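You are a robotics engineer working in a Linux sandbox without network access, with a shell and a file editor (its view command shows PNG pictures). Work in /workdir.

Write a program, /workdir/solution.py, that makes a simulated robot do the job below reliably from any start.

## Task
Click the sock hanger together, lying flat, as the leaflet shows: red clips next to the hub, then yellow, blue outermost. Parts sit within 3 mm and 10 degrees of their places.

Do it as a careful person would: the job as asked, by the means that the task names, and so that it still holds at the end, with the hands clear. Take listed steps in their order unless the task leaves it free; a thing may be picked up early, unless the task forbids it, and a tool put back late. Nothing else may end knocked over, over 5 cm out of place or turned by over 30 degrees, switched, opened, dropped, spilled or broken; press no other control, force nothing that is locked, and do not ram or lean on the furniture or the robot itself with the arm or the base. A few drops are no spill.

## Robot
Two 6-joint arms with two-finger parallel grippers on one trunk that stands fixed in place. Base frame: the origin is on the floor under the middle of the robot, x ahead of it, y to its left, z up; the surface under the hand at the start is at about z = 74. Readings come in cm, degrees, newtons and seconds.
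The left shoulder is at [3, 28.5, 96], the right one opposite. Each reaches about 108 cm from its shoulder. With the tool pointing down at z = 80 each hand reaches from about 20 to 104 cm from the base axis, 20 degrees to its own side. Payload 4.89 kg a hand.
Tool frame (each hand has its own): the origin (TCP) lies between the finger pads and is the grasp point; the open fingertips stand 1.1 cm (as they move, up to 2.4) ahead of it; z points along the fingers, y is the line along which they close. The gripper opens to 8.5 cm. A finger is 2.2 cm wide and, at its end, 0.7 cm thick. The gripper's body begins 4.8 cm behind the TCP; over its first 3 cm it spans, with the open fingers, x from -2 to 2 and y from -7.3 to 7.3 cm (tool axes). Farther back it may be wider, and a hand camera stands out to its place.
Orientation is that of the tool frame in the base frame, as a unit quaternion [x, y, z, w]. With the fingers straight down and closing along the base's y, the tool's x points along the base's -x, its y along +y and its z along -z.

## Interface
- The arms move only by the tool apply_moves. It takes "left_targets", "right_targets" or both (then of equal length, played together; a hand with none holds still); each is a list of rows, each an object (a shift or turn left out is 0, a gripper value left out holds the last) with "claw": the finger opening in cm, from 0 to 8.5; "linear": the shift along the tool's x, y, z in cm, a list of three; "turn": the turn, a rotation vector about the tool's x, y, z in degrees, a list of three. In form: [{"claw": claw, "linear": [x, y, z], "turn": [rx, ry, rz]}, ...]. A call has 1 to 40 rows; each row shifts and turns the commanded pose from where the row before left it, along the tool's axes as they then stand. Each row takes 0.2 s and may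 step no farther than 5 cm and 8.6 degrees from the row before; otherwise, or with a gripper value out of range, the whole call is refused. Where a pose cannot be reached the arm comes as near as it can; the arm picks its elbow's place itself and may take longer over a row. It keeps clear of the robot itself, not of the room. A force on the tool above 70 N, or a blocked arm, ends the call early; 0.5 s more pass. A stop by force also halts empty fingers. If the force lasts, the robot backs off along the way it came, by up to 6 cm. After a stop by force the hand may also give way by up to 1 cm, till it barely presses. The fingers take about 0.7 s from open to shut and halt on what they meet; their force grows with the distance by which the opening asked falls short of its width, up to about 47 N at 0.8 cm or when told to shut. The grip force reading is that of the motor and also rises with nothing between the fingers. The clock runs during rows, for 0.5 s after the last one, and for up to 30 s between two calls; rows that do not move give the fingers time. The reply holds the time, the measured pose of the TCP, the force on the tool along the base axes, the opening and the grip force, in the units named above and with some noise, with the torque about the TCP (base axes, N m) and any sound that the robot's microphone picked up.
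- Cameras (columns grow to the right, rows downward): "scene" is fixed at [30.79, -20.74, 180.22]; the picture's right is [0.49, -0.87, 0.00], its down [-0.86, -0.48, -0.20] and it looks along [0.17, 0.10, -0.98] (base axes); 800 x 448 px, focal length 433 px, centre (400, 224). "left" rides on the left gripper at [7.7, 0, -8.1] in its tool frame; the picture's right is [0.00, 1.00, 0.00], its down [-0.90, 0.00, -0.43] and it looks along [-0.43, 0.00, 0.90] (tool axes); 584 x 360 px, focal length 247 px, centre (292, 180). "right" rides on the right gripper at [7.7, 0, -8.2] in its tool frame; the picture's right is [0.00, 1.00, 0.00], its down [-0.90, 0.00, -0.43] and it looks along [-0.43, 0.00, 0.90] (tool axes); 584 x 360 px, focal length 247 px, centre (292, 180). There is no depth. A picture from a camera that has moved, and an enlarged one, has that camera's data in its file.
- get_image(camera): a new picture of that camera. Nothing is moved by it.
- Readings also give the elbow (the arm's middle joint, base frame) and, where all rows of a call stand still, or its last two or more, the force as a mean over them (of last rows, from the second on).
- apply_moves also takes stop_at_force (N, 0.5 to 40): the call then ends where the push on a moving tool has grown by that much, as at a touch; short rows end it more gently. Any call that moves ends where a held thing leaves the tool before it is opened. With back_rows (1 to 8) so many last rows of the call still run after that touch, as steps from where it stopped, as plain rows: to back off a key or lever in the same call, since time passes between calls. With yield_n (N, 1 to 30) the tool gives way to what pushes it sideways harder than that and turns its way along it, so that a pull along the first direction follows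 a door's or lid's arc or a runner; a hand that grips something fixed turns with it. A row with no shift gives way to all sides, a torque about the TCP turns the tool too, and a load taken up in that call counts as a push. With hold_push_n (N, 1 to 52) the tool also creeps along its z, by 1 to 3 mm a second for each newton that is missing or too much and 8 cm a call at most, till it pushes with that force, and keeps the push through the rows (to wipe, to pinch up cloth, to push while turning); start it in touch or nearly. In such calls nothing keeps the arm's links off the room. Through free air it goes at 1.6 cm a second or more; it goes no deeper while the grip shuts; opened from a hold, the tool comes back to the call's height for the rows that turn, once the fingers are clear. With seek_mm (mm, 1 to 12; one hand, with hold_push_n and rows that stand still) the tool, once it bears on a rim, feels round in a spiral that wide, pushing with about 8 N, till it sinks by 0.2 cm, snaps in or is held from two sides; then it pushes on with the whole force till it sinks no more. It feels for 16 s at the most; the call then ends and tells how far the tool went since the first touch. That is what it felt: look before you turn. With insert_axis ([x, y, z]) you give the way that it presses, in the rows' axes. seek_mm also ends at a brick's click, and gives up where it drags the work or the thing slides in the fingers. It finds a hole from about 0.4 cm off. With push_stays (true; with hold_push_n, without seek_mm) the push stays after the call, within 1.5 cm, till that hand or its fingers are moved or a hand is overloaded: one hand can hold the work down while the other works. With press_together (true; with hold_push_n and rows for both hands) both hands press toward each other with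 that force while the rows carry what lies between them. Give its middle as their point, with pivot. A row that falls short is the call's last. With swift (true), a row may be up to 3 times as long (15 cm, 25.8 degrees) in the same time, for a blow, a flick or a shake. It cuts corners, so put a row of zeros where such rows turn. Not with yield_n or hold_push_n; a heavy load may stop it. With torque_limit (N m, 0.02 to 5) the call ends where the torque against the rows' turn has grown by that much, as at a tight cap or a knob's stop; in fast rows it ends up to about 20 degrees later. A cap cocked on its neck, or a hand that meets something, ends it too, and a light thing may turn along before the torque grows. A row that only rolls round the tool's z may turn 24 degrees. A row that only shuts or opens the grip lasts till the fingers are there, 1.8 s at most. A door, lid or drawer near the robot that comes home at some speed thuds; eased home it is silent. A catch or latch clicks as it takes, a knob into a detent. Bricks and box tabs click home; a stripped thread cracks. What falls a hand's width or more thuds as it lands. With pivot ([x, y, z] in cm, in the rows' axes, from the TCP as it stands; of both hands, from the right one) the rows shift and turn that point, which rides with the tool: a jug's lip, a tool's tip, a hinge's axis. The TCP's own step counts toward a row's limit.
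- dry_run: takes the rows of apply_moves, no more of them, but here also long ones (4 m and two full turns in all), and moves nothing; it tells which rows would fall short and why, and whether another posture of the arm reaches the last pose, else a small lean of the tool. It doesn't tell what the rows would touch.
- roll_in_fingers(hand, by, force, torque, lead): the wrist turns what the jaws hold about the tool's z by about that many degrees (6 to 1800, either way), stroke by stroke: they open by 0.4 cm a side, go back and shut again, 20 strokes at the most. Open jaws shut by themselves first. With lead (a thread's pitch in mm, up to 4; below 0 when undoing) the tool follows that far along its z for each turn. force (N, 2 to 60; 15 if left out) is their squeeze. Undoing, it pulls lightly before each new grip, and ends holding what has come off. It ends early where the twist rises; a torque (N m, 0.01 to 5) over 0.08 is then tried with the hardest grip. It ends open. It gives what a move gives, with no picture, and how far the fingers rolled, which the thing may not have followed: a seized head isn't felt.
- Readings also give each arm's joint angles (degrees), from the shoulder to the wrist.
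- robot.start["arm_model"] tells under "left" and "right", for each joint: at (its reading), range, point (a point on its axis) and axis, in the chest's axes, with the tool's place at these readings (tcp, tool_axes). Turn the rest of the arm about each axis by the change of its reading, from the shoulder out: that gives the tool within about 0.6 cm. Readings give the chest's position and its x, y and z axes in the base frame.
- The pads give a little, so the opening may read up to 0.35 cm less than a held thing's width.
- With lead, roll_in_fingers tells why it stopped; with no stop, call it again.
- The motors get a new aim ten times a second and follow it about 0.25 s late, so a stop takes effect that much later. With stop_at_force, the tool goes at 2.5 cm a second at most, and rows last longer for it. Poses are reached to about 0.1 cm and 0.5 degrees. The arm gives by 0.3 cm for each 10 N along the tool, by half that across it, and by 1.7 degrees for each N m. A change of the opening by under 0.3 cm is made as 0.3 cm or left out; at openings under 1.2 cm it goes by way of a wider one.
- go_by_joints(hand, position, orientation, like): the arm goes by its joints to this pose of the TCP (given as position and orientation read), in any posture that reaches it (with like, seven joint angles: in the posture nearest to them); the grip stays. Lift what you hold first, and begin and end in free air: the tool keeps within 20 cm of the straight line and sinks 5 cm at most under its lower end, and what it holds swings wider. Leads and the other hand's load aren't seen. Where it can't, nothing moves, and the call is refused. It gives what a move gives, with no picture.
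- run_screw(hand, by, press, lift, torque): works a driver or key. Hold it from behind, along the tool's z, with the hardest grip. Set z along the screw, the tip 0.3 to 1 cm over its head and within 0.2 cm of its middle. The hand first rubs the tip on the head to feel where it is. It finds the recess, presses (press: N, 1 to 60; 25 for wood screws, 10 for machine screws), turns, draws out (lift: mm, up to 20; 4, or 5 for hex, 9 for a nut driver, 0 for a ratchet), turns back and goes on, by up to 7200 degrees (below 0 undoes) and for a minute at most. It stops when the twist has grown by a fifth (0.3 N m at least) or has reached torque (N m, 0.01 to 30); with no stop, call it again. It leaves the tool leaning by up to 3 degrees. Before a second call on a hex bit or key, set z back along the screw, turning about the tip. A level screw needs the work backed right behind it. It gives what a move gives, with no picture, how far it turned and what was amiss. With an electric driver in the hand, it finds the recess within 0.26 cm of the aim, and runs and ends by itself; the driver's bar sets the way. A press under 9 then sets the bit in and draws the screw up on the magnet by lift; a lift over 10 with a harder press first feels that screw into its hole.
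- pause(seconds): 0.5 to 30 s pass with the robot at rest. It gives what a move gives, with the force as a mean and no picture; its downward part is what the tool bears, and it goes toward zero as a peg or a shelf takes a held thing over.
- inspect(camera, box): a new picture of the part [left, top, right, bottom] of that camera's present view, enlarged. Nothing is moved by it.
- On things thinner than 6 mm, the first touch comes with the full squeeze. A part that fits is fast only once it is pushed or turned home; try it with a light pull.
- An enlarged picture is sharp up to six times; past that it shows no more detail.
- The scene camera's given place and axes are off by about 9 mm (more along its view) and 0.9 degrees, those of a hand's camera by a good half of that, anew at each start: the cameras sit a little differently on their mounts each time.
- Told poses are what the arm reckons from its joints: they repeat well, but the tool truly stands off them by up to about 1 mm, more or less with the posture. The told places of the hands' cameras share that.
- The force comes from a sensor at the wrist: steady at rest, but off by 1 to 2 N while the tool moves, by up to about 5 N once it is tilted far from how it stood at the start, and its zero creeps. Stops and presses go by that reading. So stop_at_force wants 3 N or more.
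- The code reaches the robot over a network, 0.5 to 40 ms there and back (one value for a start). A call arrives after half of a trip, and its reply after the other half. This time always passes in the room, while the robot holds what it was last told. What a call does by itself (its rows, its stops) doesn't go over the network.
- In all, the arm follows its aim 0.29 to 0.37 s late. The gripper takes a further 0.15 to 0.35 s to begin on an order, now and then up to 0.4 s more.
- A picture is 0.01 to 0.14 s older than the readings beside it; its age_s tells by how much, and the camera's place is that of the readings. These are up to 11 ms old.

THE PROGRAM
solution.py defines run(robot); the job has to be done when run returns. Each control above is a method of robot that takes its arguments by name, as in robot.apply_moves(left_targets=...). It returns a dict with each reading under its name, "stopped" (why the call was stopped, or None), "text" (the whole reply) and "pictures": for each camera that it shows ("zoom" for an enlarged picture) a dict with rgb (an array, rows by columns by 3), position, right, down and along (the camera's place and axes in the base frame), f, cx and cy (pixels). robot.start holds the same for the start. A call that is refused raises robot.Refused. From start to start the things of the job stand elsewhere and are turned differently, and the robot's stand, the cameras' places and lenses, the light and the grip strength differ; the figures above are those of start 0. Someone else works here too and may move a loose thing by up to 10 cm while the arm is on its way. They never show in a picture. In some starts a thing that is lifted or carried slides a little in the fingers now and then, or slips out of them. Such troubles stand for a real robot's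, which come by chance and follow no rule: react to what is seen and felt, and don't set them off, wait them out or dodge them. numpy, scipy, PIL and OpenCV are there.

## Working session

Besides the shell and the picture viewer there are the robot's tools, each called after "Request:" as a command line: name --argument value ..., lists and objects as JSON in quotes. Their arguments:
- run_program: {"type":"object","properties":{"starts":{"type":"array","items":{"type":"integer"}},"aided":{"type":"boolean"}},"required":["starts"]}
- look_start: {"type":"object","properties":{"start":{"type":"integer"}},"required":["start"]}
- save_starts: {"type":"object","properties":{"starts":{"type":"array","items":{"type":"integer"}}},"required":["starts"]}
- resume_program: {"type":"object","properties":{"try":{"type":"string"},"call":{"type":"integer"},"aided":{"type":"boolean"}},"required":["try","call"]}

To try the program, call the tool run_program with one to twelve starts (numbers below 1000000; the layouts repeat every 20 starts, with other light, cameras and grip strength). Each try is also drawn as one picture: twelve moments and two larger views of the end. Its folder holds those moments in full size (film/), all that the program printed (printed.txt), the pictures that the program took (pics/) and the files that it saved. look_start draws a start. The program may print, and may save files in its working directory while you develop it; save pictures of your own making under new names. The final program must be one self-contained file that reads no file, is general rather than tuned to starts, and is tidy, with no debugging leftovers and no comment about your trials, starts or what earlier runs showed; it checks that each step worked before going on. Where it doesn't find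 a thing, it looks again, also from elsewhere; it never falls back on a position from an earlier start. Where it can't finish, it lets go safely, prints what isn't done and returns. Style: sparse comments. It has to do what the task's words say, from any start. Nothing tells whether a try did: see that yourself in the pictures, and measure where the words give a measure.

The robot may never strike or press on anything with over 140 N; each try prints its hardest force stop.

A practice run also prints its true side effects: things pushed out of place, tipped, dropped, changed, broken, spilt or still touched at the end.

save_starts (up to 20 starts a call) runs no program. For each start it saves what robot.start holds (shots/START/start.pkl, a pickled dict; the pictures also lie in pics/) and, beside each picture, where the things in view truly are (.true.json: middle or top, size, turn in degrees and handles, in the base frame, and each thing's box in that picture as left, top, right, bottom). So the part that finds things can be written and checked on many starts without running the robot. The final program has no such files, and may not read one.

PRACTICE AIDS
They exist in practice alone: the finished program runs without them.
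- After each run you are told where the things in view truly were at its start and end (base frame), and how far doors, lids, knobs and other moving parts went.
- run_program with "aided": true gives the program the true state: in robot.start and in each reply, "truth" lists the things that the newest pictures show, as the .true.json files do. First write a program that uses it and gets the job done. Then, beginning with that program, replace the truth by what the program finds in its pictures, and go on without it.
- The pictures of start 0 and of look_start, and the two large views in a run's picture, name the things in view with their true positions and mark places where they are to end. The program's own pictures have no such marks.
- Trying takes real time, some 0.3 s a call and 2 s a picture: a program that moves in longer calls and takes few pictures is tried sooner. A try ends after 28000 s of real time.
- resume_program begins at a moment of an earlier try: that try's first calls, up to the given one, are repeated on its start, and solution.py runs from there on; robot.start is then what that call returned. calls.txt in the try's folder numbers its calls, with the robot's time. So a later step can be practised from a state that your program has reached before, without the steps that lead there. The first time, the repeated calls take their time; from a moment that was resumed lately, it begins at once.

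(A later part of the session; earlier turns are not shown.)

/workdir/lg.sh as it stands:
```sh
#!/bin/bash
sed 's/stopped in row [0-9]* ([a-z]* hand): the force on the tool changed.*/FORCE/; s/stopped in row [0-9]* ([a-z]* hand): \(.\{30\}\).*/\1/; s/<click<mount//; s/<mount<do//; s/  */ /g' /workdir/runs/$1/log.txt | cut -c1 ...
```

```bash
cd /workdir; ls runs/023_start402 runs/023_start402/film; W=170 ./lg.sh 023_start402 | head -150
```

```text
runs/023_start402:
calls.txt
film
film.png
log.txt
map.png
ov001_recognise_hub.jpg
ov002_recognise_hook.jpg
ov003_recognise_cover.jpg
ov004_recognise_clip.jpg
ov005_recognise_clip.jpg
ov006_recognise_clip.jpg
ov007_recognise_clip.jpg
ov008_recognise_clip.jpg
ov009_recognise_cover.jpg
ov010_recognise_clip.jpg
ov011_recognise_clip.jpg
ov012_recognise_clip.jpg
ov013_recognise_clip.jpg
ov014_recognise_clip.jpg
ov015_calibrate_hub.jpg
ov016_calibrate_hub.jpg
ov017_calibrate_hub.jpg
ov018_calibrate_hub.jpg
ov019_calibrate_hub.jpg
ov020_calibrate_hub.jpg
ov021_calibrate_hub.jpg
ov022_calibrate_hub.jpg
ov023_calibrate_hub.jpg
ov024_calibrate_hub.jpg
ov025_calibrate_hub.jpg
ov026_calibrate_hub.jpg
ov027_calibrate_hub.jpg
ov028_calibrate_hub.jpg
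ov029_calibrate_hub.jpg
ov030_calibrate_hub.jpg
ov031_calibrate_hub.jpg
ov032_calibrate_hub.jpg
ov033_calibrate_hub.jpg
ov034_calibrate_hub.jpg
ov035_calibrate_hub.jpg
ov036_calibrate_hub.jpg
ov037_calibrate_hub.jpg
ov038_calibrate_hub.jpg
ov039_calibrate_hub.jpg
ov040_calibrate_hub.jpg
ov041_calibrate_hub.jpg
ov042_calibrate_hub.jpg
ov043_calibrate_hub.jpg
ov044_calibrate_hub.jpg
ov045_calibrate_hub.jpg
ov046_calibrate_hub.jpg
ov047_calibrate_hub.jpg
ov048_calibrate_hub.jpg
ov049_calibrate_hub.jpg
ov050_calibrate_hub.jpg
ov051_calibrate_hub.jpg
ov052_calibrate_hub.jpg
ov053_calibrate_hub.jpg
ov054_calibrate_hub.jpg
ov055_recognise_right_arm.jpg
ov056_mirrored_left_arm.jpg
ov057_measure_right_arm.jpg
ov058_measure_right_arm.jpg
ov059_pick_held_right_arm.jpg
ov060_thread_held_right_arm.jpg
ov061_thread_hub.jpg
ov062_recognise_hub.jpg
ov063_recognise_hub.jpg
ov064_measure_hub.jpg
ov065_pick_held_hub.jpg
ov066_measure_hub.jpg
ov067_measure_right_arm.jpg
ov068_measure_right_arm.jpg
ov069_pick_held_right_arm.jpg
ov070_thread_held_right_arm.jpg
ov071_thread_hub.jpg
ov072_thread_held_right_arm.jpg
ov073_thread_hub.jpg
ov074_straighten_hub.jpg
ov075_straighten_hub.jpg
ov076_on_seat_right_arm.jpg
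ov077_on_seat_hub.jpg
ov078_recognise_left_arm.jpg
ov079_mirrored_right_arm.jpg
ov080_measure_left_arm.jpg
ov081_measure_left_arm.jpg
ov082_pick_held_left_arm.jpg
ov083_thread_held_left_arm.jpg
ov084_thread_hub.jpg
ov085_thread_held_left_arm.jpg
ov086_thread_hub.jpg
ov087_thread_held_left_arm.jpg
ov088_thread_hub.jpg
ov089_recognise_left_arm.jpg
ov090_recognise_left_arm.jpg
ov091_recognise_left_arm.jpg
ov092_recognise_left_arm.jpg
ov093_recognise_left_arm.jpg
ov094_recognise_left_arm.jpg
ov095_recognise_left_arm.jpg
ov096_recognise_left_arm.jpg
ov097_recognise_left_arm.jpg
ov098_recognise_left_arm.jpg
ov099_recognise_left_arm.jpg
ov100_recognise_left_arm.jpg
ov101_recognise_left_arm.jpg
ov102_recognise_left_arm.jpg
ov103_recognise_left_arm.jpg
ov104_recognise_left_arm.jpg
ov105_mirrored_right_arm.jpg
ov106_measure_left_arm.jpg
ov107_measure_left_arm.jpg
ov108_pick_held_left_arm.jpg
ov109_thread_held_left_arm.jpg
ov110_thread_hub.jpg
ov111_thread_held_left_arm.jpg
ov112_thread_hub.jpg
ov113_thread_held_left_arm.jpg
ov114_thread_hub.jpg
ov115_recognise_left_arm.jpg
ov116_mirrored_right_arm.jpg
ov117_measure_left_arm.jpg
ov118_measure_left_arm.jpg
ov119_measure_left_arm.jpg
ov120_pick_held_left_arm.jpg
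ov121_thread_held_left_arm.jpg
ov122_thread_hub.jpg
ov123_thread_held_left_arm.jpg
ov124_thread_hub.jpg
ov125_thread_held_left_arm.jpg
ov126_thread_hub.jpg
ov127_recognise_left_arm.jpg
ov128_recognise_left_arm.jpg
ov129_recognise_left_arm.jpg
ov130_recognise_left_arm.jpg
ov131_recognise_left_arm.jpg
ov132_recognise_left_arm.jpg
ov133_recognise_left_arm.jpg
ov134_recognise_left_arm.jpg
ov135_recognise_left_arm.jpg
ov136_recognise_left_arm.jpg
ov137_recognise_left_arm.jpg
ov138_recognise_left_arm.jpg
ov139_recognise_left_arm.jpg
ov140_recognise_left_arm.jpg
ov141_recognise_left_arm.jpg
ov142_recognise_left_arm.jpg
ov143_mirrored_right_arm.jpg
ov144_measure_left_arm.jpg
ov145_measure_left_arm.jpg
ov146_measure_left_arm.jpg
ov147_pick_held_left_arm.jpg
ov148_thread_held_left_arm.jpg
ov149_thread_hub.jpg
ov150_thread_held_left_arm.jpg
ov151_thread_hub.jpg
ov152_thread_held_left_arm.jpg
ov153_thread_hub.jpg
ov154_recognise_left_arm.jpg
ov155_mirrored_right_arm.jpg
ov156_measure_left_arm.jpg
ov157_measure_left_arm.jpg
ov158_measure_left_arm.jpg
ov159_pick_held_left_arm.jpg
ov160_thread_held_left_arm.jpg
ov161_thread_hub.jpg
ov162_thread_held_left_arm.jpg
ov163_thread_hub.jpg
ov164_thread_held_left_arm.jpg
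ov165_thread_hub.jpg
ov166_recognise_left_arm.jpg
ov167_mirrored_right_arm.jpg
ov168_measure_left_arm.jpg
ov169_measure_left_arm.jpg
ov170_measure_left_arm.jpg
ov171_pick_held_left_arm.jpg
ov172_thread_held_left_arm.jpg
ov173_thread_hub.jpg
ov174_thread_held_left_arm.jpg
ov175_thread_hub.jpg
ov176_thread_held_left_arm.jpg
ov177_thread_hub.jpg
ov178_recognise_left_arm.jpg
ov179_mirrored_right_arm.jpg
ov180_measure_left_arm.jpg
ov181_measure_left_arm.jpg
ov182_measure_left_arm.jpg
ov183_pick_held_left_arm.jpg
ov184_thread_held_left_arm.jpg
ov185_thread_hub.jpg
ov186_thread_held_left_arm.jpg
ov187_thread_hub.jpg
ov188_thread_held_left_arm.jpg
ov189_thread_hub.jpg
ov190_recognise_left_arm.jpg
ov191_mirrored_right_arm.jpg
ov192_measure_left_arm.jpg
ov193_measure_left_arm.jpg
ov194_pick_held_left_arm.jpg
ov195_thread_held_left_arm.jpg
ov196_thread_hub.jpg
ov197_thread_held_left_arm.jpg
ov198_thread_hub.jpg
ov199_thread_held_left_arm.jpg
ov200_thread_hub.jpg
ov201_recognise_left_arm.jpg
ov202_mirrored_right_arm.jpg
ov203_measure_left_arm.jpg
ov204_measure_left_arm.jpg
ov205_measure_left_arm.jpg
ov206_pick_held_left_arm.jpg
ov207_thread_held_left_arm.jpg
ov208_thread_hub.jpg
ov209_thread_held_left_arm.jpg
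ov210_thread_hub.jpg
ov211_thread_held_left_arm.jpg
ov212_thread_hub.jpg
ov213_recognise_left_arm.jpg
ov214_recognise_left_arm.jpg
ov215_recognise_left_arm.jpg
ov216_recognise_left_arm.jpg
ov217_recognise_left_arm.jpg
ov218_recognise_left_arm.jpg
ov219_recognise_left_arm.jpg
ov220_recognise_left_arm.jpg
ov221_recognise_left_arm.jpg
ov222_recognise_left_arm.jpg
ov223_recognise_left_arm.jpg
ov224_recognise_left_arm.jpg
ov225_recognise_left_arm.jpg
ov226_recognise_left_arm.jpg
ov227_recognise_left_arm.jpg
ov228_recognise_left_arm.jpg
ov229_mirrored_right_arm.jpg
ov230_recognise_left_arm.jpg
ov231_recognise_left_arm.jpg
ov232_recognise_left_arm.jpg
ov233_recognise_left_arm.jpg
ov234_recognise_left_arm.jpg
ov235_recognise_left_arm.jpg
ov236_recognise_left_arm.jpg
ov237_recognise_left_arm.jpg
ov238_recognise_left_arm.jpg
ov239_recognise_left_arm.jpg
ov240_recognise_left_arm.jpg
ov241_recognise_left_arm.jpg
ov242_recognise_left_arm.jpg
ov243_recognise_left_arm.jpg
ov244_recognise_left_arm.jpg
ov245_recognise_left_arm.jpg
ov246_recognise_left_arm.jpg
ov247_recognise_left_arm.jpg
ov248_recognise_left_arm.jpg
ov249_recognise_left_arm.jpg
ov250_recognise_left_arm.jpg
ov251_recognise_left_arm.jpg
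ov252_recognise_left_arm.jpg
ov253_recognise_left_arm.jpg
ov254_recognise_left_arm.jpg
ov255_recognise_left_arm.jpg
ov256_recognise_left_arm.jpg
ov257_recognise_left_arm.jpg
ov258_recognise_left_arm.jpg
ov259_recognise_left_arm.jpg
ov260_recognise_left_arm.jpg
ov261_recognise_left_arm.jpg
ov262_measure_left_arm.jpg
ov263_measure_left_arm.jpg
ov264_measure_left_arm.jpg
ov265_pick_held_left_arm.jpg
ov266_thread_held_left_arm.jpg
ov267_thread_hub.jpg
ov268_thread_held_left_arm.jpg
ov269_thread_hub.jpg
ov270_thread_held_left_arm.jpg
ov271_thread_hub.jpg
ov272_recognise_left_arm.jpg
ov273_recognise_left_arm.jpg
ov274_recognise_left_arm.jpg
ov275_recognise_left_arm.jpg
ov276_recognise_left_arm.jpg
ov277_recognise_left_arm.jpg
ov278_recognise_left_arm.jpg
ov279_recognise_left_arm.jpg
ov280_recognise_left_arm.jpg
ov281_recognise_left_arm.jpg
ov282_recognise_left_arm.jpg
ov283_recognise_left_arm.jpg
ov284_recognise_left_arm.jpg
ov285_recognise_left_arm.jpg
ov286_recognise_left_arm.jpg
ov287_recognise_left_arm.jpg
ov288_mirrored_right_arm.jpg
ov289_recognise_left_arm.jpg
ov290_recognise_left_arm.jpg
ov291_recognise_left_arm.jpg
ov292_recognise_left_arm.jpg
ov293_recognise_left_arm.jpg
ov294_recognise_left_arm.jpg
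ov295_recognise_left_arm.jpg
ov296_recognise_left_arm.jpg
ov297_recognise_left_arm.jpg
ov298_recognise_left_arm.jpg
ov299_recognise_left_arm.jpg
ov300_recognise_left_arm.jpg
ov301_recognise_left_arm.jpg
ov302_recognise_left_arm.jpg
ov303_recognise_left_arm.jpg
ov304_recognise_left_arm.jpg
ov305_recognise_left_arm.jpg
ov306_recognise_left_arm.jpg
ov307_recognise_left_arm.jpg
ov308_recognise_left_arm.jpg
ov309_recognise_left_arm.jpg
ov310_recognise_left_arm.jpg
ov311_recognise_left_arm.jpg
ov312_recognise_left_arm.jpg
ov313_recognise_left_arm.jpg
ov314_recognise_left_arm.jpg
ov315_recognise_left_arm.jpg
ov316_recognise_left_arm.jpg
ov317_recognise_left_arm.jpg
ov318_recognise_left_arm.jpg
ov319_recognise_left_arm.jpg
ov320_recognise_left_arm.jpg
ov321_measure_left_arm.jpg
ov322_measure_left_arm.jpg
ov323_measure_left_arm.jpg
ov324_pick_held_left_arm.jpg
ov325_thread_held_left_arm.jpg
ov326_thread_hub.jpg
ov327_thread_held_left_arm.jpg
ov328_thread_hub.jpg
ov329_thread_held_left_arm.jpg
ov330_thread_hub.jpg
ov331_recognise_left_arm.jpg
ov332_mirrored_right_arm.jpg
ov333_measure_left_arm.jpg
ov334_measure_left_arm.jpg
ov335_measure_left_arm.jpg
ov336_pick_held_left_arm.jpg
ov337_thread_held_left_arm.jpg
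ov338_thread_hub.jpg
ov339_thread_held_left_arm.jpg
ov340_thread_hub.jpg
ov341_thread_held_left_arm.jpg
ov342_thread_hub.jpg
ov343_recognise_left_arm.jpg
ov344_recognise_left_arm.jpg
ov345_recognise_left_arm.jpg
ov346_recognise_left_arm.jpg
ov347_recognise_left_arm.jpg
ov348_recognise_left_arm.jpg
ov349_recognise_left_arm.jpg
ov350_recognise_left_arm.jpg
ov351_recognise_left_arm.jpg
ov352_recognise_left_arm.jpg
ov353_recognise_left_arm.jpg
ov354_recognise_left_arm.jpg
ov355_recognise_left_arm.jpg
ov356_recognise_left_arm.jpg
ov357_recognise_left_arm.jpg
ov358_recognise_left_arm.jpg
ov359_mirrored_right_arm.jpg
ov360_measure_left_arm.jpg
ov361_measure_left_arm.jpg
ov362_pick_held_left_arm.jpg
ov363_thread_held_left_arm.jpg
ov364_thread_hub.jpg
ov365_thread_held_left_arm.jpg
ov366_thread_hub.jpg
ov367_thread_held_left_arm.jpg
ov368_thread_hub.jpg
ov369_recognise_left_arm.jpg
ov370_mirrored_right_arm.jpg
ov371_measure_left_arm.jpg
ov372_measure_left_arm.jpg
ov373_measure_left_arm.jpg
ov374_pick_held_left_arm.jpg
ov375_thread_held_left_arm.jpg
ov376_thread_hub.jpg
ov377_thread_held_left_arm.jpg
ov378_thread_hub.jpg
ov379_thread_held_left_arm.jpg
ov380_thread_hub.jpg
ov381_recognise_left_arm.jpg
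ov382_mirrored_right_arm.jpg
ov383_measure_left_arm.jpg
ov384_measure_left_arm.jpg
ov385_pick_held_left_arm.jpg
ov386_thread_held_left_arm.jpg
ov387_thread_hub.jpg
ov388_thread_held_left_arm.jpg
ov389_thread_hub.jpg
ov390_thread_held_left_arm.jpg
ov391_thread_hub.jpg
ov392_recognise_left_arm.jpg
ov393_recognise_left_arm.jpg
ov394_recognise_left_arm.jpg
ov395_recognise_left_arm.jpg
ov396_recognise_left_arm.jpg
ov397_recognise_left_arm.jpg
ov398_recognise_left_arm.jpg
ov399_recognise_left_arm.jpg
ov400_recognise_left_arm.jpg
ov401_recognise_left_arm.jpg
ov402_recognise_left_arm.jpg
ov403_recognise_left_arm.jpg
ov404_recognise_left_arm.jpg
ov405_recognise_left_arm.jpg
ov406_recognise_left_arm.jpg
ov407_recognise_left_arm.jpg
ov408_mirrored_right_arm.jpg
ov409_measure_left_arm.jpg
ov410_measure_left_arm.jpg
ov411_measure_left_arm.jpg
ov412_pick_held_left_arm.jpg
ov413_thread_held_left_arm.jpg
ov414_thread_hub.jpg
ov415_thread_held_left_arm.jpg
ov416_thread_hub.jpg
ov417_thread_held_left_arm.jpg
ov418_thread_hub.jpg
ov419_recognise_left_arm.jpg
ov420_mirrored_right_arm.jpg
ov421_measure_left_arm.jpg
ov422_measure_left_arm.jpg
ov423_pick_held_left_arm.jpg
ov424_thread_held_left_arm.jpg
ov425_thread_hub.jpg
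ov426_thread_held_left_arm.jpg
ov427_thread_hub.jpg
ov428_thread_held_left_arm.jpg
ov429_thread_hub.jpg
ov430_recognise_left_arm.jpg
ov431_mirrored_right_arm.jpg
ov432_measure_left_arm.jpg
ov433_measure_left_arm.jpg
ov434_measure_left_arm.jpg
ov435_pick_held_left_arm.jpg
ov436_thread_held_left_arm.jpg
ov437_thread_hub.jpg
ov438_thread_held_left_arm.jpg
ov439_thread_hub.jpg
ov440_thread_held_left_arm.jpg
ov441_thread_hub.jpg
ov442_recognise_left_arm.jpg
ov443_mirrored_right_arm.jpg
ov444_measure_left_arm.jpg
ov445_measure_left_arm.jpg
ov446_measure_left_arm.jpg
ov447_pick_held_left_arm.jpg
ov448_thread_held_left_arm.jpg
ov449_thread_hub.jpg
ov450_thread_held_left_arm.jpg
ov451_thread_hub.jpg
ov452_thread_held_left_arm.jpg
ov453_thread_hub.jpg
ov454_recognise_left_arm.jpg
ov455_mirrored_right_arm.jpg
ov456_measure_left_arm.jpg
ov457_measure_left_arm.jpg
ov458_measure_left_arm.jpg
ov459_pick_held_left_arm.jpg
ov460_thread_held_left_arm.jpg
ov461_thread_hub.jpg
ov462_thread_held_left_arm.jpg
ov463_thread_hub.jpg
ov464_thread_held_left_arm.jpg
ov465_thread_hub.jpg
pics
printed.txt
solution.py
views.pkl

runs/023_start402/film:
00_0s.png
01_44s.png
02_94s.png
03_138s.png
04_199s.png
05_287s.png
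06_405s.png
07_559s.png
08_770s.png
09_903s.png
10_1057s.png
11_1204s.png
 t2 l move<survey<do [ 52.72 19.03 107.96] yaw 0 miss [-0.02 -0.02 -0.04] F [ 0.5 -0.8 0.3] w 8.51 
 t3 r move<survey<do [ 63.09 -24.71 107.99] yaw 0 miss [ 0.01 0. -0.01] F [0. 0.1 0.4] w 8.51 
 t5 l move<travel<survey [ 42. 22.01 107.97] yaw 0 miss [ 0. 0.01 -0.03] F [0.7 0.4 0.5] w 8.51 
 ov001 recognise hub score 0.85 n 326 moved [-0.34 0.09 1.21 | 2.0 0.1 -77.0] at [50.16 11.59 75.51] yaw -77.0 tilt 1.8
 ov002 recognise hook score 0.95 n 292 moved [0.85 -0.95 1.84 | 2.0 1.6 2.6] at [47.58 35.32 76.14] yaw -89.2 tilt 2.6
 ov003 recognise cover score 0.52 n 118 moved [-0.09 -0.06 0.47 | -2.8 -0.7 180.0] at [38.66 35.69 74.77] yaw 180.0 tilt 1.9
 ov004 recognise clip score 0.27 n 295 moved [-0.42 0.03 -0.00 | 4.2 1.2 10.7] at [ 55.81 -30.17 74.3 ] yaw -99.3 tilt 4.4
 ov005 recognise clip score 0.93 n 297 moved [0.06 -5.75 0.71 | -1.5 2.8 177.4] at [ 56.17 -19.19 75.01] yaw -92.6 tilt 2.1
 ov006 recognise clip score 0.27 n 295 moved [-0.43 0.02 0.01 | 4.0 1.7 10.6] at [ 55.81 -30.15 74.31] yaw -99.4 tilt 4.4
 ov007 recognise clip score 0.91 n 296 moved [-0.63 -0.30 0.61 | 1.5 1.5 7.4] at [ 55.84 -24.36 74.91] yaw -92.6 tilt 2.1
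 ov008 recognise clip score 0.24 n 286 moved [-0.16 -0.31 0.05 | 4.9 -1.9 10.7] at [ 42.91 -24.04 74.35] yaw -99.3 tilt 5.3
 t13 l move<travel<survey [ 65.99 22.02 107.96] yaw 0 miss [-0.01 0.02 -0.04] F [0.7 0.3 0.6] w 8.51 
 t18 r move<travel<survey [ 42. -21.99 107.99] yaw 0 miss [ 0. 0.01 -0.01] F [ 0.6 -0.3 0.6] w 8.51 
 ov009 recognise cover score 0.29 n 112 moved [-0.38 -0.45 0.14 | -2.2 -2.0 180.0] at [50.87 13.8 74.44] yaw 180.0 tilt 1.9
 ov010 recognise clip score 0.89 n 230 moved [0.10 -0.57 1.71 | 4.2 -1.9 -3.5] at [ 56. -30.1 76.01] yaw -93.5 tilt 4.6
 ov011 recognise clip score 0.50 n 208 moved [0.28 -0.36 0.58 | -2.4 3.9 -3.2] at [ 43.22 -18.28 74.88] yaw -93.3 tilt 4.5
 ov012 recognise clip score 0.90 n 208 moved [0.20 -0.17 1.69 | 0.9 -3.6 -4.0] at [ 42.65 -29.2 75.99] yaw -94.0 tilt 3.7
 ov013 recognise clip score 0.71 n 208 moved [0.42 0.01 1.07 | 1.7 3.0 -4.5] at [ 43.59 -18.42 75.37] yaw -94.5 tilt 3.4
 ov014 recognise clip score 0.97 n 225 moved [0.35 -0.39 2.16 | 0.9 -0.4 -3.9] at [ 42.94 -23.85 76.46] yaw -93.9 tilt 1.0
 t24 r move<travel<survey [ 66.05 -22.01 107.96] yaw 0 miss [ 0.05 -0.01 -0.04] F [-0.5 0.6 0. ] w 8.51 
survey lost ['right arm', 'left arm', 'cover']
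 t29 r move<travel<park [ 45.02 -50. 106.01] yaw 0 miss [0.02 0. 0.01] F [-0.3 -0.1 1. ] w 8.51 
 t33 l move<travel<calibrate [53.19 11.56 86.47] yaw 0 miss [ 0.03 -0.03 -0.03] F [0.1 0.1 0.8] w 8.51 
 ov015 calibrate hub score 0.84 n 300 moved [0.62 0.47 -0.05 | 1.0 1.2 0.0] at [49.86 11.06 75.74] yaw -76.9 tilt 1.5
 ov016 calibrate hub score 0.84 n 300 moved [0.53 0.04 0.83 | 1.0 1.1 0.0] at [49.87 11.06 75.73] yaw -76.9 tilt 1.5
 ov017 calibrate hub score 0.84 n 300 moved [0.45 -0.40 1.72 | 1.1 1.1 0.0] at [49.87 11.06 75.72] yaw -76.9 tilt 1.5
 ov018 calibrate hub score 0.33 n 300 moved [0.73 -0.59 0.67 | 0.4 0.3 4.1] at [50.19 10.76 73.77] yaw -72.9 tilt 0.5
 ov019 calibrate hub score 0.35 n 289 moved [0.62 -0.85 0.92 | 0.2 -0.2 1.6] at [50.36 10.83 73.13] yaw -75.4 tilt 0.3
 t38 l move<travel<calibrate [51.91 6.88 81.5 ] yaw -70 miss [ 0.04 -0.01 0. ] F [ 0.4 -0.2 1. ] w 8.51 
 ov020 calibrate hub score 0.75 n 280 moved [1.38 -0.40 -0.05 | 1.5 -0.6 0.2] at [49.74 10.98 75.74] yaw -76.8 tilt 1.6
 ov021 calibrate hub score 0.76 n 280 moved [0.94 -0.47 0.84 | 1.5 -0.6 0.2] at [49.74 10.98 75.74] yaw -76.8 tilt 1.6
 ov022 calibrate hub score 0.77 n 280 moved [0.50 -0.54 1.73 | 1.5 -0.6 0.2] at [49.74 10.98 75.73] yaw -76.8 tilt 1.6
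 ov023 calibrate hub score 0.23 n 286 moved [0.60 -0.57 0.25 | -0.4 0.1 -1.1] at [49.9 10.46 73.35] yaw -78.1 tilt 0.4
 ov024 calibrate hub score 0.22 n 286 moved [0.34 -0.54 0.51 | 0.5 0.2 -0.0] at [50.05 10.32 72.72] yaw -77.0 tilt 0.6
 t44 l move<travel<calibrate [51.87 16.3 81.52] yaw 70 miss [0. 0.01 0.02] F [-0.1 -0.6 0.4] w 8.51 
 ov025 calibrate hub score 0.78 n 289 moved [-0.26 0.07 -0.07 | -0.9 1.2 0.0] at [49.9 11.01 75.72] yaw -77.0 tilt 1.5
 ov026 calibrate hub score 0.77 n 289 moved [0.12 -0.16 0.82 | -0.9 1.2 0.0] at [49.9 11.01 75.72] yaw -76.9 tilt 1.5
 ov027 calibrate hub score 0.77 n 289 moved [0.51 -0.38 1.71 | -0.9 1.2 0.0] at [49.9 11.01 75.71] yaw -77.0 tilt 1.5
 ov028 calibrate hub score 0.24 n 283 moved [0.19 -0.34 0.58 | 0.3 0.8 3.8] at [50. 11.75 73.68] yaw -73.2 tilt 0.8
 ov029 calibrate hub score 0.20 n 288 moved [0.62 -0.02 0.06 | 0.4 0.0 -9.0] at [50.55 11.83 72.27] yaw -86.0 tilt 0.4
 t48 l move<travel<calibrate [50.18 11.54 81.5 ] yaw 0 miss [ 0.02 -0.05 0. ] F [0. 0.5 0.6] w 8.51 
 ov030 calibrate hub score 0.82 n 291 moved [0.76 0.39 0.00 | 1.3 1.3 0.0] at [49.83 10.91 75.8 ] yaw -76.9 tilt 1.8
 ov031 calibrate hub score 0.83 n 291 moved [0.68 -0.04 0.89 | 1.3 1.3 0.0] at [49.83 10.91 75.79] yaw -76.9 tilt 1.8
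 ov032 calibrate hub score 0.40 n 290 moved [0.75 -0.30 1.22 | 1.2 -0.8 1.7] at [50.03 10.79 75.22] yaw -75.2 tilt 1.4
 ov033 calibrate hub score 0.30 n 286 moved [1.13 0.01 0.55 | -0.3 0.0 -0.3] at [50.86 10.5 73.65] yaw -77.3 tilt 0.3
 ov034 calibrate hub score 0.29 n 299 moved [0.48 -0.05 0.41 | 0.2 0.2 -3.3] at [51.1 11.13 72.61] yaw -80.3 tilt 0.3
 residual 1.6
 t50 l move<travel<calibrate [42.97 11.51 78.39] yaw 0 miss [-0.03 0.01 -0.01] F [0.7 0.3 0.5] w 0.0 
 t53 l feel<calibrate<do [42.97 11.5 76.39] yaw 0 miss [-0.03 0. 1.99] F [-0.1 -0.1 0.7] w 0.0 FORCE
 t55 l move<calibrate<do [42.96 11.47 81.43] yaw 0 miss [-0.04 -0.03 0.03] F [ 0. -0.4 0.6] w 0.0 
calibrated left [0.43 -0.59 1.62 | 0.7 -1.1 -1.1] table 73.99
 t60 l move<travel<park [ 44.9 49.81 106.16] yaw 0 miss [-0.1 -0.19 0.17] F [-0.1 0.1 0.6] w 0.0 
 t66 r move<travel<calibrate [52.79 11.01 86.54] yaw 0 miss [-0.02 -0.01 0.05] F [ 0.2 -0.4 0.5] w 8.51 
 ov035 calibrate hub score 0.84 n 300 moved [0.56 0.62 0.51 | 1.3 1.0 -1.0] at [49.66 10.59 76.28] yaw -77.4 tilt 1.6
 ov036 calibrate hub score 0.84 n 300 moved [0.47 0.18 1.40 | 1.3 1.0 -1.0] at [49.66 10.59 76.28] yaw -77.4 tilt 1.6
 ov037 calibrate hub score 0.31 n 289 moved [0.68 0.08 0.67 | 0.2 -1.3 -1.6] at [50.06 10.38 74.65] yaw -78.1 tilt 1.3
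 ov038 calibrate hub score 0.34 n 289 moved [0.23 -0.21 0.59 | 0.2 0.3 -3.2] at [50.11 10.77 73.68] yaw -79.7 tilt 0.3
 ov039 calibrate hub score 0.28 n 289 moved [0.06 -0.28 -0.21 | -0.4 -0.1 -3.3] at [50.45 10.93 71.99] yaw -79.8 tilt 0.5
 t71 r move<travel<calibrate [51.54 6.34 81.49] yaw -70 miss [0.01 0.02 0. ] F [ 0.8 -0.1 0.2] w 8.51 
 ov040 calibrate hub score 0.78 n 280 moved [0.96 -0.47 0.48 | 1.4 -0.9 -0.9] at [49.24 10.8 76.26] yaw -77.3 tilt 1.6
 ov041 calibrate hub score 0.79 n 280 moved [0.52 -0.54 1.37 | 1.4 -0.9 -0.9] at [49.24 10.8 76.26] yaw -77.4 tilt 1.6
 ov042 calibrate hub score 0.24 n 284 moved [0.02 -0.58 1.17 | 0.3 1.1 -1.6] at [49.25 10.87 75.16] yaw -78.1 tilt 1.2
 ov043 calibrate hub score 0.27 n 286 moved [0.28 -0.50 0.29 | 0.6 0.2 -0.8] at [49.56 10.22 73.38] yaw -77.3 tilt 0.7
 ov044 calibrate hub score 0.22 n 277 moved [-0.09 -1.62 -0.31 | 0.2 0.0 -0.9] at [48.55 9.91 71.89] yaw -77.3 tilt 0.2
 t77 r move<travel<calibrate [51.57 15.72 81.47] yaw 70 miss [ 0.04 0. -0.02] F [-0.1 -0.2 0. ] w 8.51 
 ov045 calibrate hub score 0.82 n 283 moved [-0.40 0.56 0.48 | -0.7 1.5 -1.0] at [49.99 10.7 76.26] yaw -77.5 tilt 1.7
 ov046 calibrate hub score 0.83 n 283 moved [-0.03 0.33 1.38 | -0.8 1.5 -1.0] at [49.99 10.7 76.26] yaw -77.5 tilt 1.7
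 ov047 calibrate hub score 0.30 n 287 moved [0.44 0.21 1.07 | 0.4 -0.8 -0.3] at [50.12 10.64 75.06] yaw -76.8 tilt 0.9
 ov048 calibrate hub score 0.22 n 288 moved [0.06 0.21 -0.03 | 0.1 -0.3 -1.2] at [50.17 11.44 73.06] yaw -77.7 tilt 0.3
 ov049 calibrate hub score 0.24 n 281 moved [0.13 -1.06 -0.09 | 0.3 0.2 -1.2] at [49.09 11.49 72.1 ] yaw -77.6 tilt 0.4
 t81 r move<travel<calibrate [49.78 11.01 81.52] yaw 0 miss [-0.03 -0.01 0.03] F [-0.5 0.4 0.1] w 8.51 
 ov050 calibrate hub score 0.84 n 297 moved [0.71 0.51 0.56 | 1.4 1.1 -1.0] at [49.58 10.41 76.33] yaw -77.4 tilt 1.8
 ov051 calibrate hub score 0.84 n 297 moved [0.63 0.07 1.45 | 1.5 1.1 -1.0] at [49.59 10.41 76.33] yaw -77.4 tilt 1.8
 ov052 calibrate hub score 0.29 n 286 moved [1.14 0.32 0.33 | -0.1 -0.0 5.5] at [50.39 9.99 74.31] yaw -70.9 tilt 0.1
 ov053 calibrate hub score 0.29 n 288 moved [0.98 0.61 0.19 | 0.2 -0.2 5.7] at [51.09 10.23 73.28] yaw -70.7 tilt 0.3
 ov054 calibrate hub score 0.26 n 287 moved [1.47 0.07 -0.36 | 0.2 -0.1 5.6] at [51.12 9.64 71.84] yaw -70.8 tilt 0.2
 residual 2.1
 t83 r move<travel<calibrate [42.72 10.79 78.4 ] yaw -0 miss [-0.03 0.04 -0. ] F [0.7 0.1 0.1] w 0.0 
 t86 r feel<calibrate<do [42.73 10.78 76.39] yaw -0 miss [-0.02 0.03 1.99] F [-0.1 -0.8 0.4] w 0.0 FORCE
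 t88 r move<calibrate<do [42.8 10.75 81.4 ] yaw -0 miss [ 0.05 0. -0. ] F [ 0.4 0. -0.3] w 0.0 
calibrated right [0.70 -0.72 2.14 | 1.0 -0.9 -1.3] table 73.99
 t94 r move<travel<park [ 45.07 -50.07 105.9 ] yaw -0 miss [ 0.07 -0.07 -0.09] F [-0.1 0.3 -0.8] w 0.0 
 t99 l move<travel<search [ 45.91 -0.16 107.95] yaw 0 miss [-0.09 -0.16 -0.04] F [0.4 0.4 0.3] w 8.51 
 ov055 recognise right arm score 0.88 n 388 moved [0.04 0.20 0.12 | -0.1 -0.7 -3.4] at [37.72 40.6 74.41] yaw 1.3 tilt 0.7
 ov056 mirrored left arm score 0.57 n 376 moved [-0.03 0.08 -0.13 | 1.3 -0.7 -1.2] at [52.29 41.02 74.45] yaw 0.1 tilt 1.9
 t105 l move<travel<pick [39. 40.53 83.44] yaw 1 miss [-0.02 -0.1 0.03] F [0.8 0.1 0.7] w 3.65 
 ov057 measure right arm score 0.92 n 371 moved [-0.00 -0.26 -0.00 | -0.0 -0.1 0.5] at [37.73 40.35 74.49] yaw 1.8 tilt 0.1
 ov058 measure right arm score 0.63 n 371 moved [0.20 -0.26 0.01 | -0.2 -0.4 0.5] at [37.93 40.34 73.99] yaw 1.8 tilt 0.5
 t107 l move<pick<click [39. 40.35 79.46] yaw 2 miss [-0.03 -0.04 0.07] F [ 0.1 -0.4 0.5] w 3.65 
 t110 l feel<pick<click [39.02 40.37 77.52] yaw 2 miss [-0.01 -0.02 0.03] F [ 0.6 -0.4 0.3] w 3.65 
 t111 l grip<pick<click [39.05 40.39 77.53] yaw 2 miss [0.02 0. 0.04] F [ 0.2 -0.2 0.7] w 2.2 
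 ov059 pick held right arm score 0.93 n 177 moved [-0.01 0.03 0.01 | -0.0 -0.1 -0.2]
 t116 l move<carry<thread [48.8 4.59 80.14] yaw -76 miss [-0.06 -0.02 -0.08] F [0.2 2.5 0.9] w 2.2 
 ov060 thread held right arm score 0.97 n 182 moved [-0.08 0.04 -0.46 | 1.7 4.6 0.9]
 ov061 thread hub score 0.17 n 272 moved [0.17 1.44 -0.00 | -0.0 0.0 3.2] at [51.08 11.05 73.99] yaw -73.4 tilt 0.0
 t120 l move<carry<put_down [38.88 40.36 81.32] yaw 1 miss [ 0.03 -0.04 0.04] F [ 0.2 -0.6 -0.3] w 2.2 
 t124 l feel<put_down<thread [38.85 40.42 77.42] yaw 1 miss [-0.01 0.03 0.83] F [ 0.5 -0.2 1.4] w 2.2 FORCE
 t126 l let_go<put_down<thread [38.85 40.42 77.42] yaw 1 miss [0. 0. 0.] F [ 0.5 -0.4 1.4] w 3.19 
 t128 l move<let_go<put_down [38.81 40.46 83.48] yaw 1 miss [-0.04 0.04 0.06] F [0.5 0.2 0.1] w 3.19 
>>> Trying again: the hub is not where it was
 t132 l move<travel<search [46.69 10.91 89.99] yaw 0 miss [0.05 0.02 0. ] F [ 0. -0.2 0.2] w 8.47 
 ov062 recognise hub score 0.14 n 277 moved [-0.31 0.76 0.15 | 1.9 -0.2 110.2] at [41.19 7.51 74.43] yaw 110.2 tilt 1.7
 ov063 recognise hub score 0.89 n 291 moved [0.17 -0.42 -0.38 | -0.2 -0.0 150.0] at [41.42 -4.92 73.9 ] yaw 150.0 tilt 0.2
 t138 l move<travel<park [ 45.07 50.03 106.02] yaw 0 miss [0.07 0.03 0.03] F [ 0.5 -0.3 0. ] w 8.47 
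 t144 r move<travel<pick [41.49 -4.94 82.52] yaw 60 miss [ 0.07 -0.02 -0.08] F [ 0.2 -0.2 0.4] w 6.8 
 ov064 measure hub score 0.95 n 296 moved [0.14 0.23 0.01 | -0.2 -0.0 -0.3] at [41.19 -5.05 74. ] yaw 149.7 tilt 0.2
 t146 r move<pick<make_room [41.2 -5.06 78.47] yaw 60 miss [ 0.01 -0.01 -0.03] F [0.3 0.8 0. ] w 6.8 
 t148 r feel<pick<make_room [41.24 -5.06 76.56] yaw 60 miss [ 0.05 -0.01 -0.04] F [-0.6 -0.1 0. ] w 6.8 
 t150 r grip<pick<make_room [41.23 -5.06 76.57] yaw 60 miss [ 0.04 -0.01 -0.03] F [ 0. -0.1 0.1] w 5.4 
 ov065 pick held hub score 0.97 n 239 moved [-0.00 -0.01 0.02 | -0.3 -0.1 -0.0]
 t155 r move<carry<put_down [44.41 6.97 77.01] yaw 160 miss [-0.01 -0.07 -0.06] F [-2.2 -1.6 -0.2] w 5.4 
 t156 r feel<put_down<make_room [44.42 7.06 76.62] yaw 160 miss [-0. 0.04 1.57] F [-0.5 -0.2 -1. ] w 5.4 FORCE
 t158 r let_go<put_down<make_room [44.42 7.06 76.62] yaw 160 miss [0. 0. 0.] F [ 0.1 -0.3 -0.3] w 6.5 
 t160 r move<let_go<put_down [44.49 7.05 82.62] yaw 160 miss [ 0.07 -0.01 0. ] F [ 0.5 0.3 -0.7] w 6.5 
 ov066 measure hub score 0.89 n 296 moved [0.11 -0.08 0.02 | -0.4 -0.2 -0.0] at [44.3 7.03 74.01] yaw -110.0 tilt 0.4
 t168 r move<travel<park [ 44.96 -49.89 106.2 ] yaw -0 miss [-0.04 0.11 0.21] F [0.3 0. 0.1] w 6.5 
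 t172 l move<travel<pick [39.04 40.4 82.85] yaw 2 miss [ 0.02 -0.02 0.02] F [ 0.9 -0.1 -0.5] w 3.69 
 ov067 measure right arm score 0.57 n 366 moved [-0.33 0.05 -0.01 | 0.2 0.4 -1.2] at [37.39 40.43 74.48] yaw 0.6 tilt 0.5
 ov068 measure right arm score 0.91 n 367 moved [-0.14 0.03 -0.00 | 0.1 -0.0 -1.1] at [37.58 40.41 73.98] yaw 0.6 tilt 0.1
 t174 l move<pick<click [38.88 40.42 78.97] yaw 1 miss [-0. -0. 0.08] F [ 0.5 -0.4 0.5] w 3.69 
 t176 l feel<pick<click [38.94 40.38 77. ] yaw 1 miss [ 0.06 -0.04 0.01] F [0.3 0. 0.5] w 3.69 
 t178 l grip<pick<click [38.94 40.38 77. ] yaw 1 miss [ 0.06 -0.04 0.01] F [0.5 0.5 0.4] w 2.2 
 ov069 pick held right arm score 0.94 n 177 moved [-0.00 -0.03 0.00 | 0.0 -0.1 -0.2]
 t183 l move<carry<thread [40.23 2.2 80.21] yaw -110 miss [ 0.04 -0.01 -0. ] F [0.6 0. 0.2] w 2.2 
 ov070 thread held right arm score 0.97 n 177 moved [0.01 -0.00 -0.00 | 0.0 0.0 0.1]
 ov071 thread hub score 0.85 n 285 moved [-0.18 0.13 -0.01 | 0.1 -0.0 0.3] at [44.48 7.16 73.98] yaw -109.7 tilt 0.1
 t185 l move<thread<click [43.37 3.95 80.23] yaw -110 miss [ 0.07 -0. 0.02] F [ 0.5 -0.3 -0.2] w 2.2 
 t188 l feel<thread<click [43.4 3.93 77.81] yaw -110 miss [ 0.08 -0.02 1.09] F [ 0.1 -0.1 0. ] w 2.2 FORCE
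 t190 l move<carry<thread [40.37 2.34 80.26] yaw -110 miss [-0.02 0.01 0.04] F [ 1.5 -0.2 -0.4] w 2.2 
 ov072 thread held right arm score 0.96 n 177 moved [-0.00 -0.00 -0.00 | 0.0 0.0 -0.0]
 ov073 thread hub score 0.81 n 302 moved [-0.03 -0.01 -0.00 | 0.1 -0.0 -0.1] at [44.48 7.19 73.98] yaw -109.8 tilt 0.1
 t192 l move<thread<click [43.29 3.88 80.23] yaw -110 miss [0.03 0.01 0. ] F [0.9 0. 0. ] w 2.2 
 t196 l feel<thread<click [43.27 3.85 77.14] yaw -110 miss [ 0. -0.02 0.42] F [ 0.2 -0.8 1.7] w 2.2 FORCE
 THREAD True above seat [0.14 0.02 0.12 | -0.1 -0.1 0.0]
 ov074 straighten hub score 0.85 n 243 moved [0.00 0.01 0.02 | -0.1 0.1 -0.3] at [44.49 7.18 74.01] yaw -110.2 tilt 0.1
 t197 l straighten [43.23 3.86 77.53] yaw -110 miss [-0.03 0.01 -0.01] F [ 1.2 -0.2 -0.3] w 2.2 
 t199 l feel<straighten<click [43.25 3.85 77.14] yaw -110 miss [-0.01 -0. 0.5 ] F [ 0.6 -0.4 1.5] w 2.2 FORCE
 ov075 straighten hub score 0.87 n 238 moved [-0.01 -0.00 0.01 | -0.0 0.1 -0.3] at [44.48 7.2 74. ] yaw -110.1 tilt 0.1
 t200 l press [43.25 3.84 77.12] yaw -110 miss [ 0. -0.01 0.23] F [-0.1 -0.1 5.5] w 2.2 
 t201 l press [43.27 3.81 77.09] yaw -110 miss [ 0.02 -0.04 0.45] F [-1.5 -0.6 11.4] w 2.2 
 t202 l press [43.28 3.81 77.07] yaw -110 miss [ 0.03 -0.04 0.68] F [-0.9 -0.2 17.6] w 2.2 
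 t202 l press [43.25 3.81 76.98] yaw -110 miss [ 0. -0.04 0.84] F [-2.4 1.1 20.6] w 2.2 ['heard: snap']
 t204 l let_go [43.25 3.81 77. ] yaw -110 miss [0. 0. 0.02] F [ 0.9 -0.4 0. ] w 3.19 
 t206 l move<let_go<click [43.29 3.87 82.11] yaw -110 miss [ 0.04 0.06 -0.87] F [ 0.6 -0.3 -0.3] w 3.19 
 ov076 on_seat right arm score 0.96 n 189 moved [0.08 0.03 -0.07 | -0.1 -0.5 0.0] at [43.78 5.13 73.92] yaw -109.8 tilt 0.5
 ov077 on_seat hub score 0.84 n 221 moved [0.04 0.04 0.00 | -0.0 -0.1 0.0] at [44.5 7.15 73.99] yaw -109.8 tilt 0.1
 CHECK right arm True
MOUNTED right arm real 260
 t213 l move<travel<search [ 4.6040e+01 -3.0000e-02 1.0797e+02] yaw -0 miss [ 0.04 -0.03 -0.02] F [ 0.8 0.1 -0.1] w 8.47 
 ov078 recognise left arm score 0.92 n 374 moved [0.02 -0.34 0.12 | -0.1 0.5 -1.7] at [64.25 7.03 74.41] yaw -81.2 tilt 0.5
```

View /workdir/runs/023_start402/film.png

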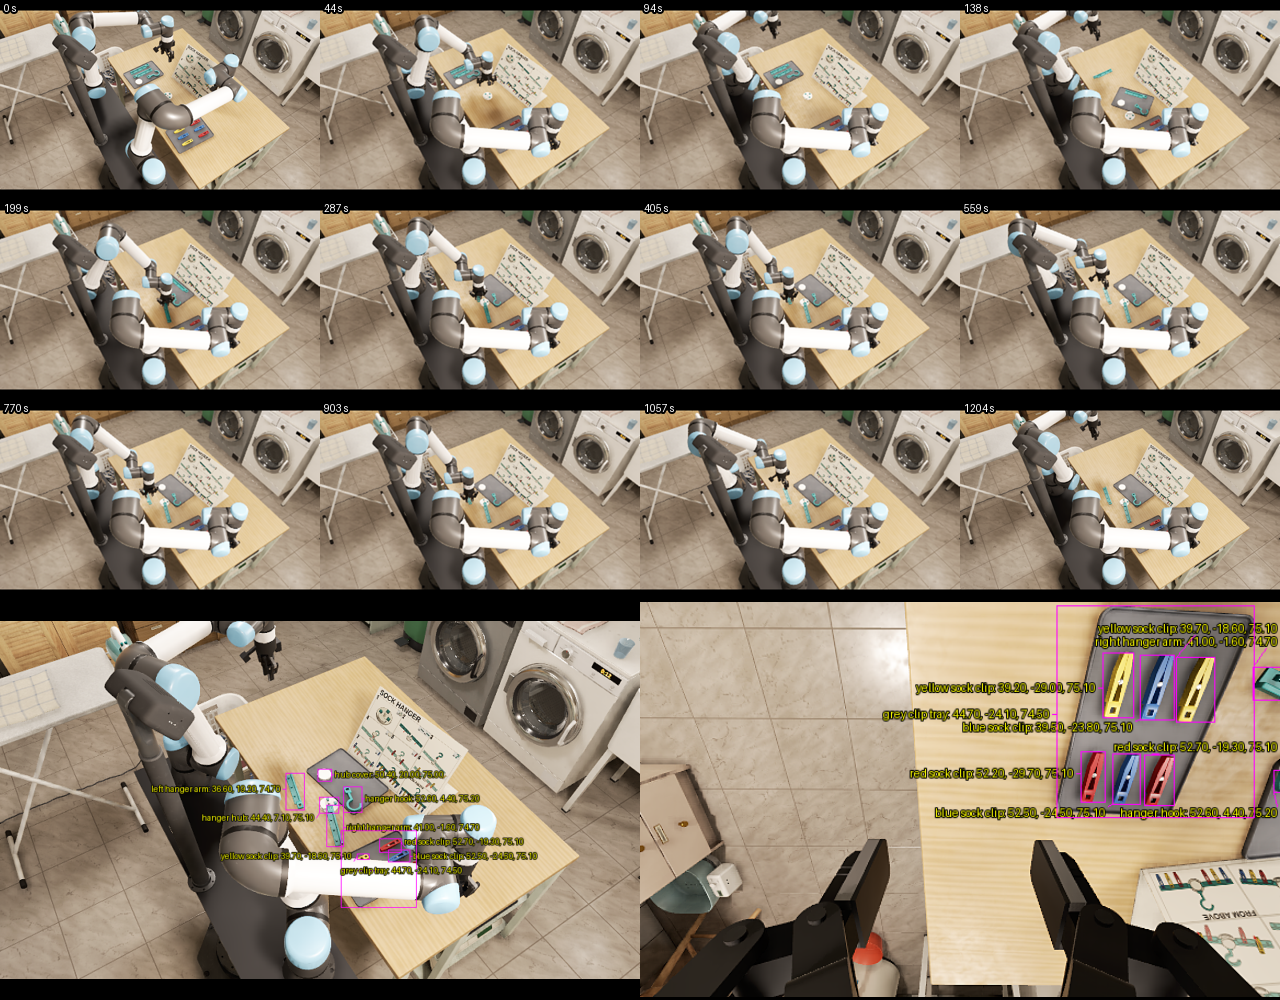

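```bash
cd /workdir; cat dev/mont.py; cat dev/cam.py; head -30 runs/023_start402/printed.txt; python3 - <<'E'
import cv2,numpy as np
d='runs/023_start402/'
ims=[cv2.imread(d+n) for n in ['ov055_recognise_right_arm.jpg','ov057_measure_right_arm.jpg','ov059_pick_held_right_arm.jpg','ov060_thread_held_right_arm.jpg']]
ims=[cv2.resize(i,(700,431)) for i in ims]
cv2.imwrite('/tmp/m.png',np.vstack([np.hstack(ims[:2]),np.hstack(ims[2:])]))
E
```

```text
import sys
from PIL import Image
out=sys.argv[1]; cols=int(sys.argv[2]); rot=int(sys.argv[3]); fs=sys.argv[4:]
ims=[Image.open(f).convert('RGB').rotate(rot,expand=True) for f in fs]
w=max(i.width for i in ims); h=max(i.height for i in ims)
W=Image.new('RGB',(w*cols,h*((len(ims)+cols-1)//cols)))
for k,i in enumerate(ims): W.paste(i,((k%cols)*w,(k//cols)*h))
W.save(out)

_CAM={401:(0.8,-0.8,2.1,1,-1,1),402:(-0.8,0.8,-2.1,-1,1,1),404:(0.9,0.9,-1.6,1,1,-1),409:(-0.9,-0.9,1.6,-1,-1,-1)}.get(int(_os.getcwd().split('start')[-1]))
_vi=View.__init__
def _v(self,picture,fix,blockers=()):
    _vi(self,picture,fix,blockers)
    if _CAM:
        self.told=self.told@nudge(np.array(_CAM)*(1,1,1,DEG,DEG,DEG)); self.pose=self.told@fix
View.__init__=_v
Trying again: the hub is not where it was
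Trying again: the left arm needs another grip
Trying again: the left arm needs another grip
Trying again: the left arm needs another grip
Trying again: the left arm needs another grip
Trying again: the left arm needs another grip
Trying again: the left arm needs another grip
Trying again: the left arm needs another grip
Trying again: the left arm needs another grip
Trying again: the left arm needs another grip
Trying again: the left arm needs another grip
Trying again: the left arm needs another grip
Trying again: the left arm needs another grip
Trying again: the left arm needs another grip
Trying again: the left arm needs another grip
Trying again: the left arm needs another grip
Trying again: the left arm needs another grip
Trying again: the left arm needs another grip
Trying again: the left arm needs another grip
Trying again: the left arm needs another grip
Trying again: the left arm needs another grip
Stopped: the left arm needs another grip
Not clicked on: left arm, hook, cover, red clip of the right arm, red clip of the left arm, yellow clip of the right arm, yellow clip of the left arm, blue clip of the right arm, blue clip of the left arm
```

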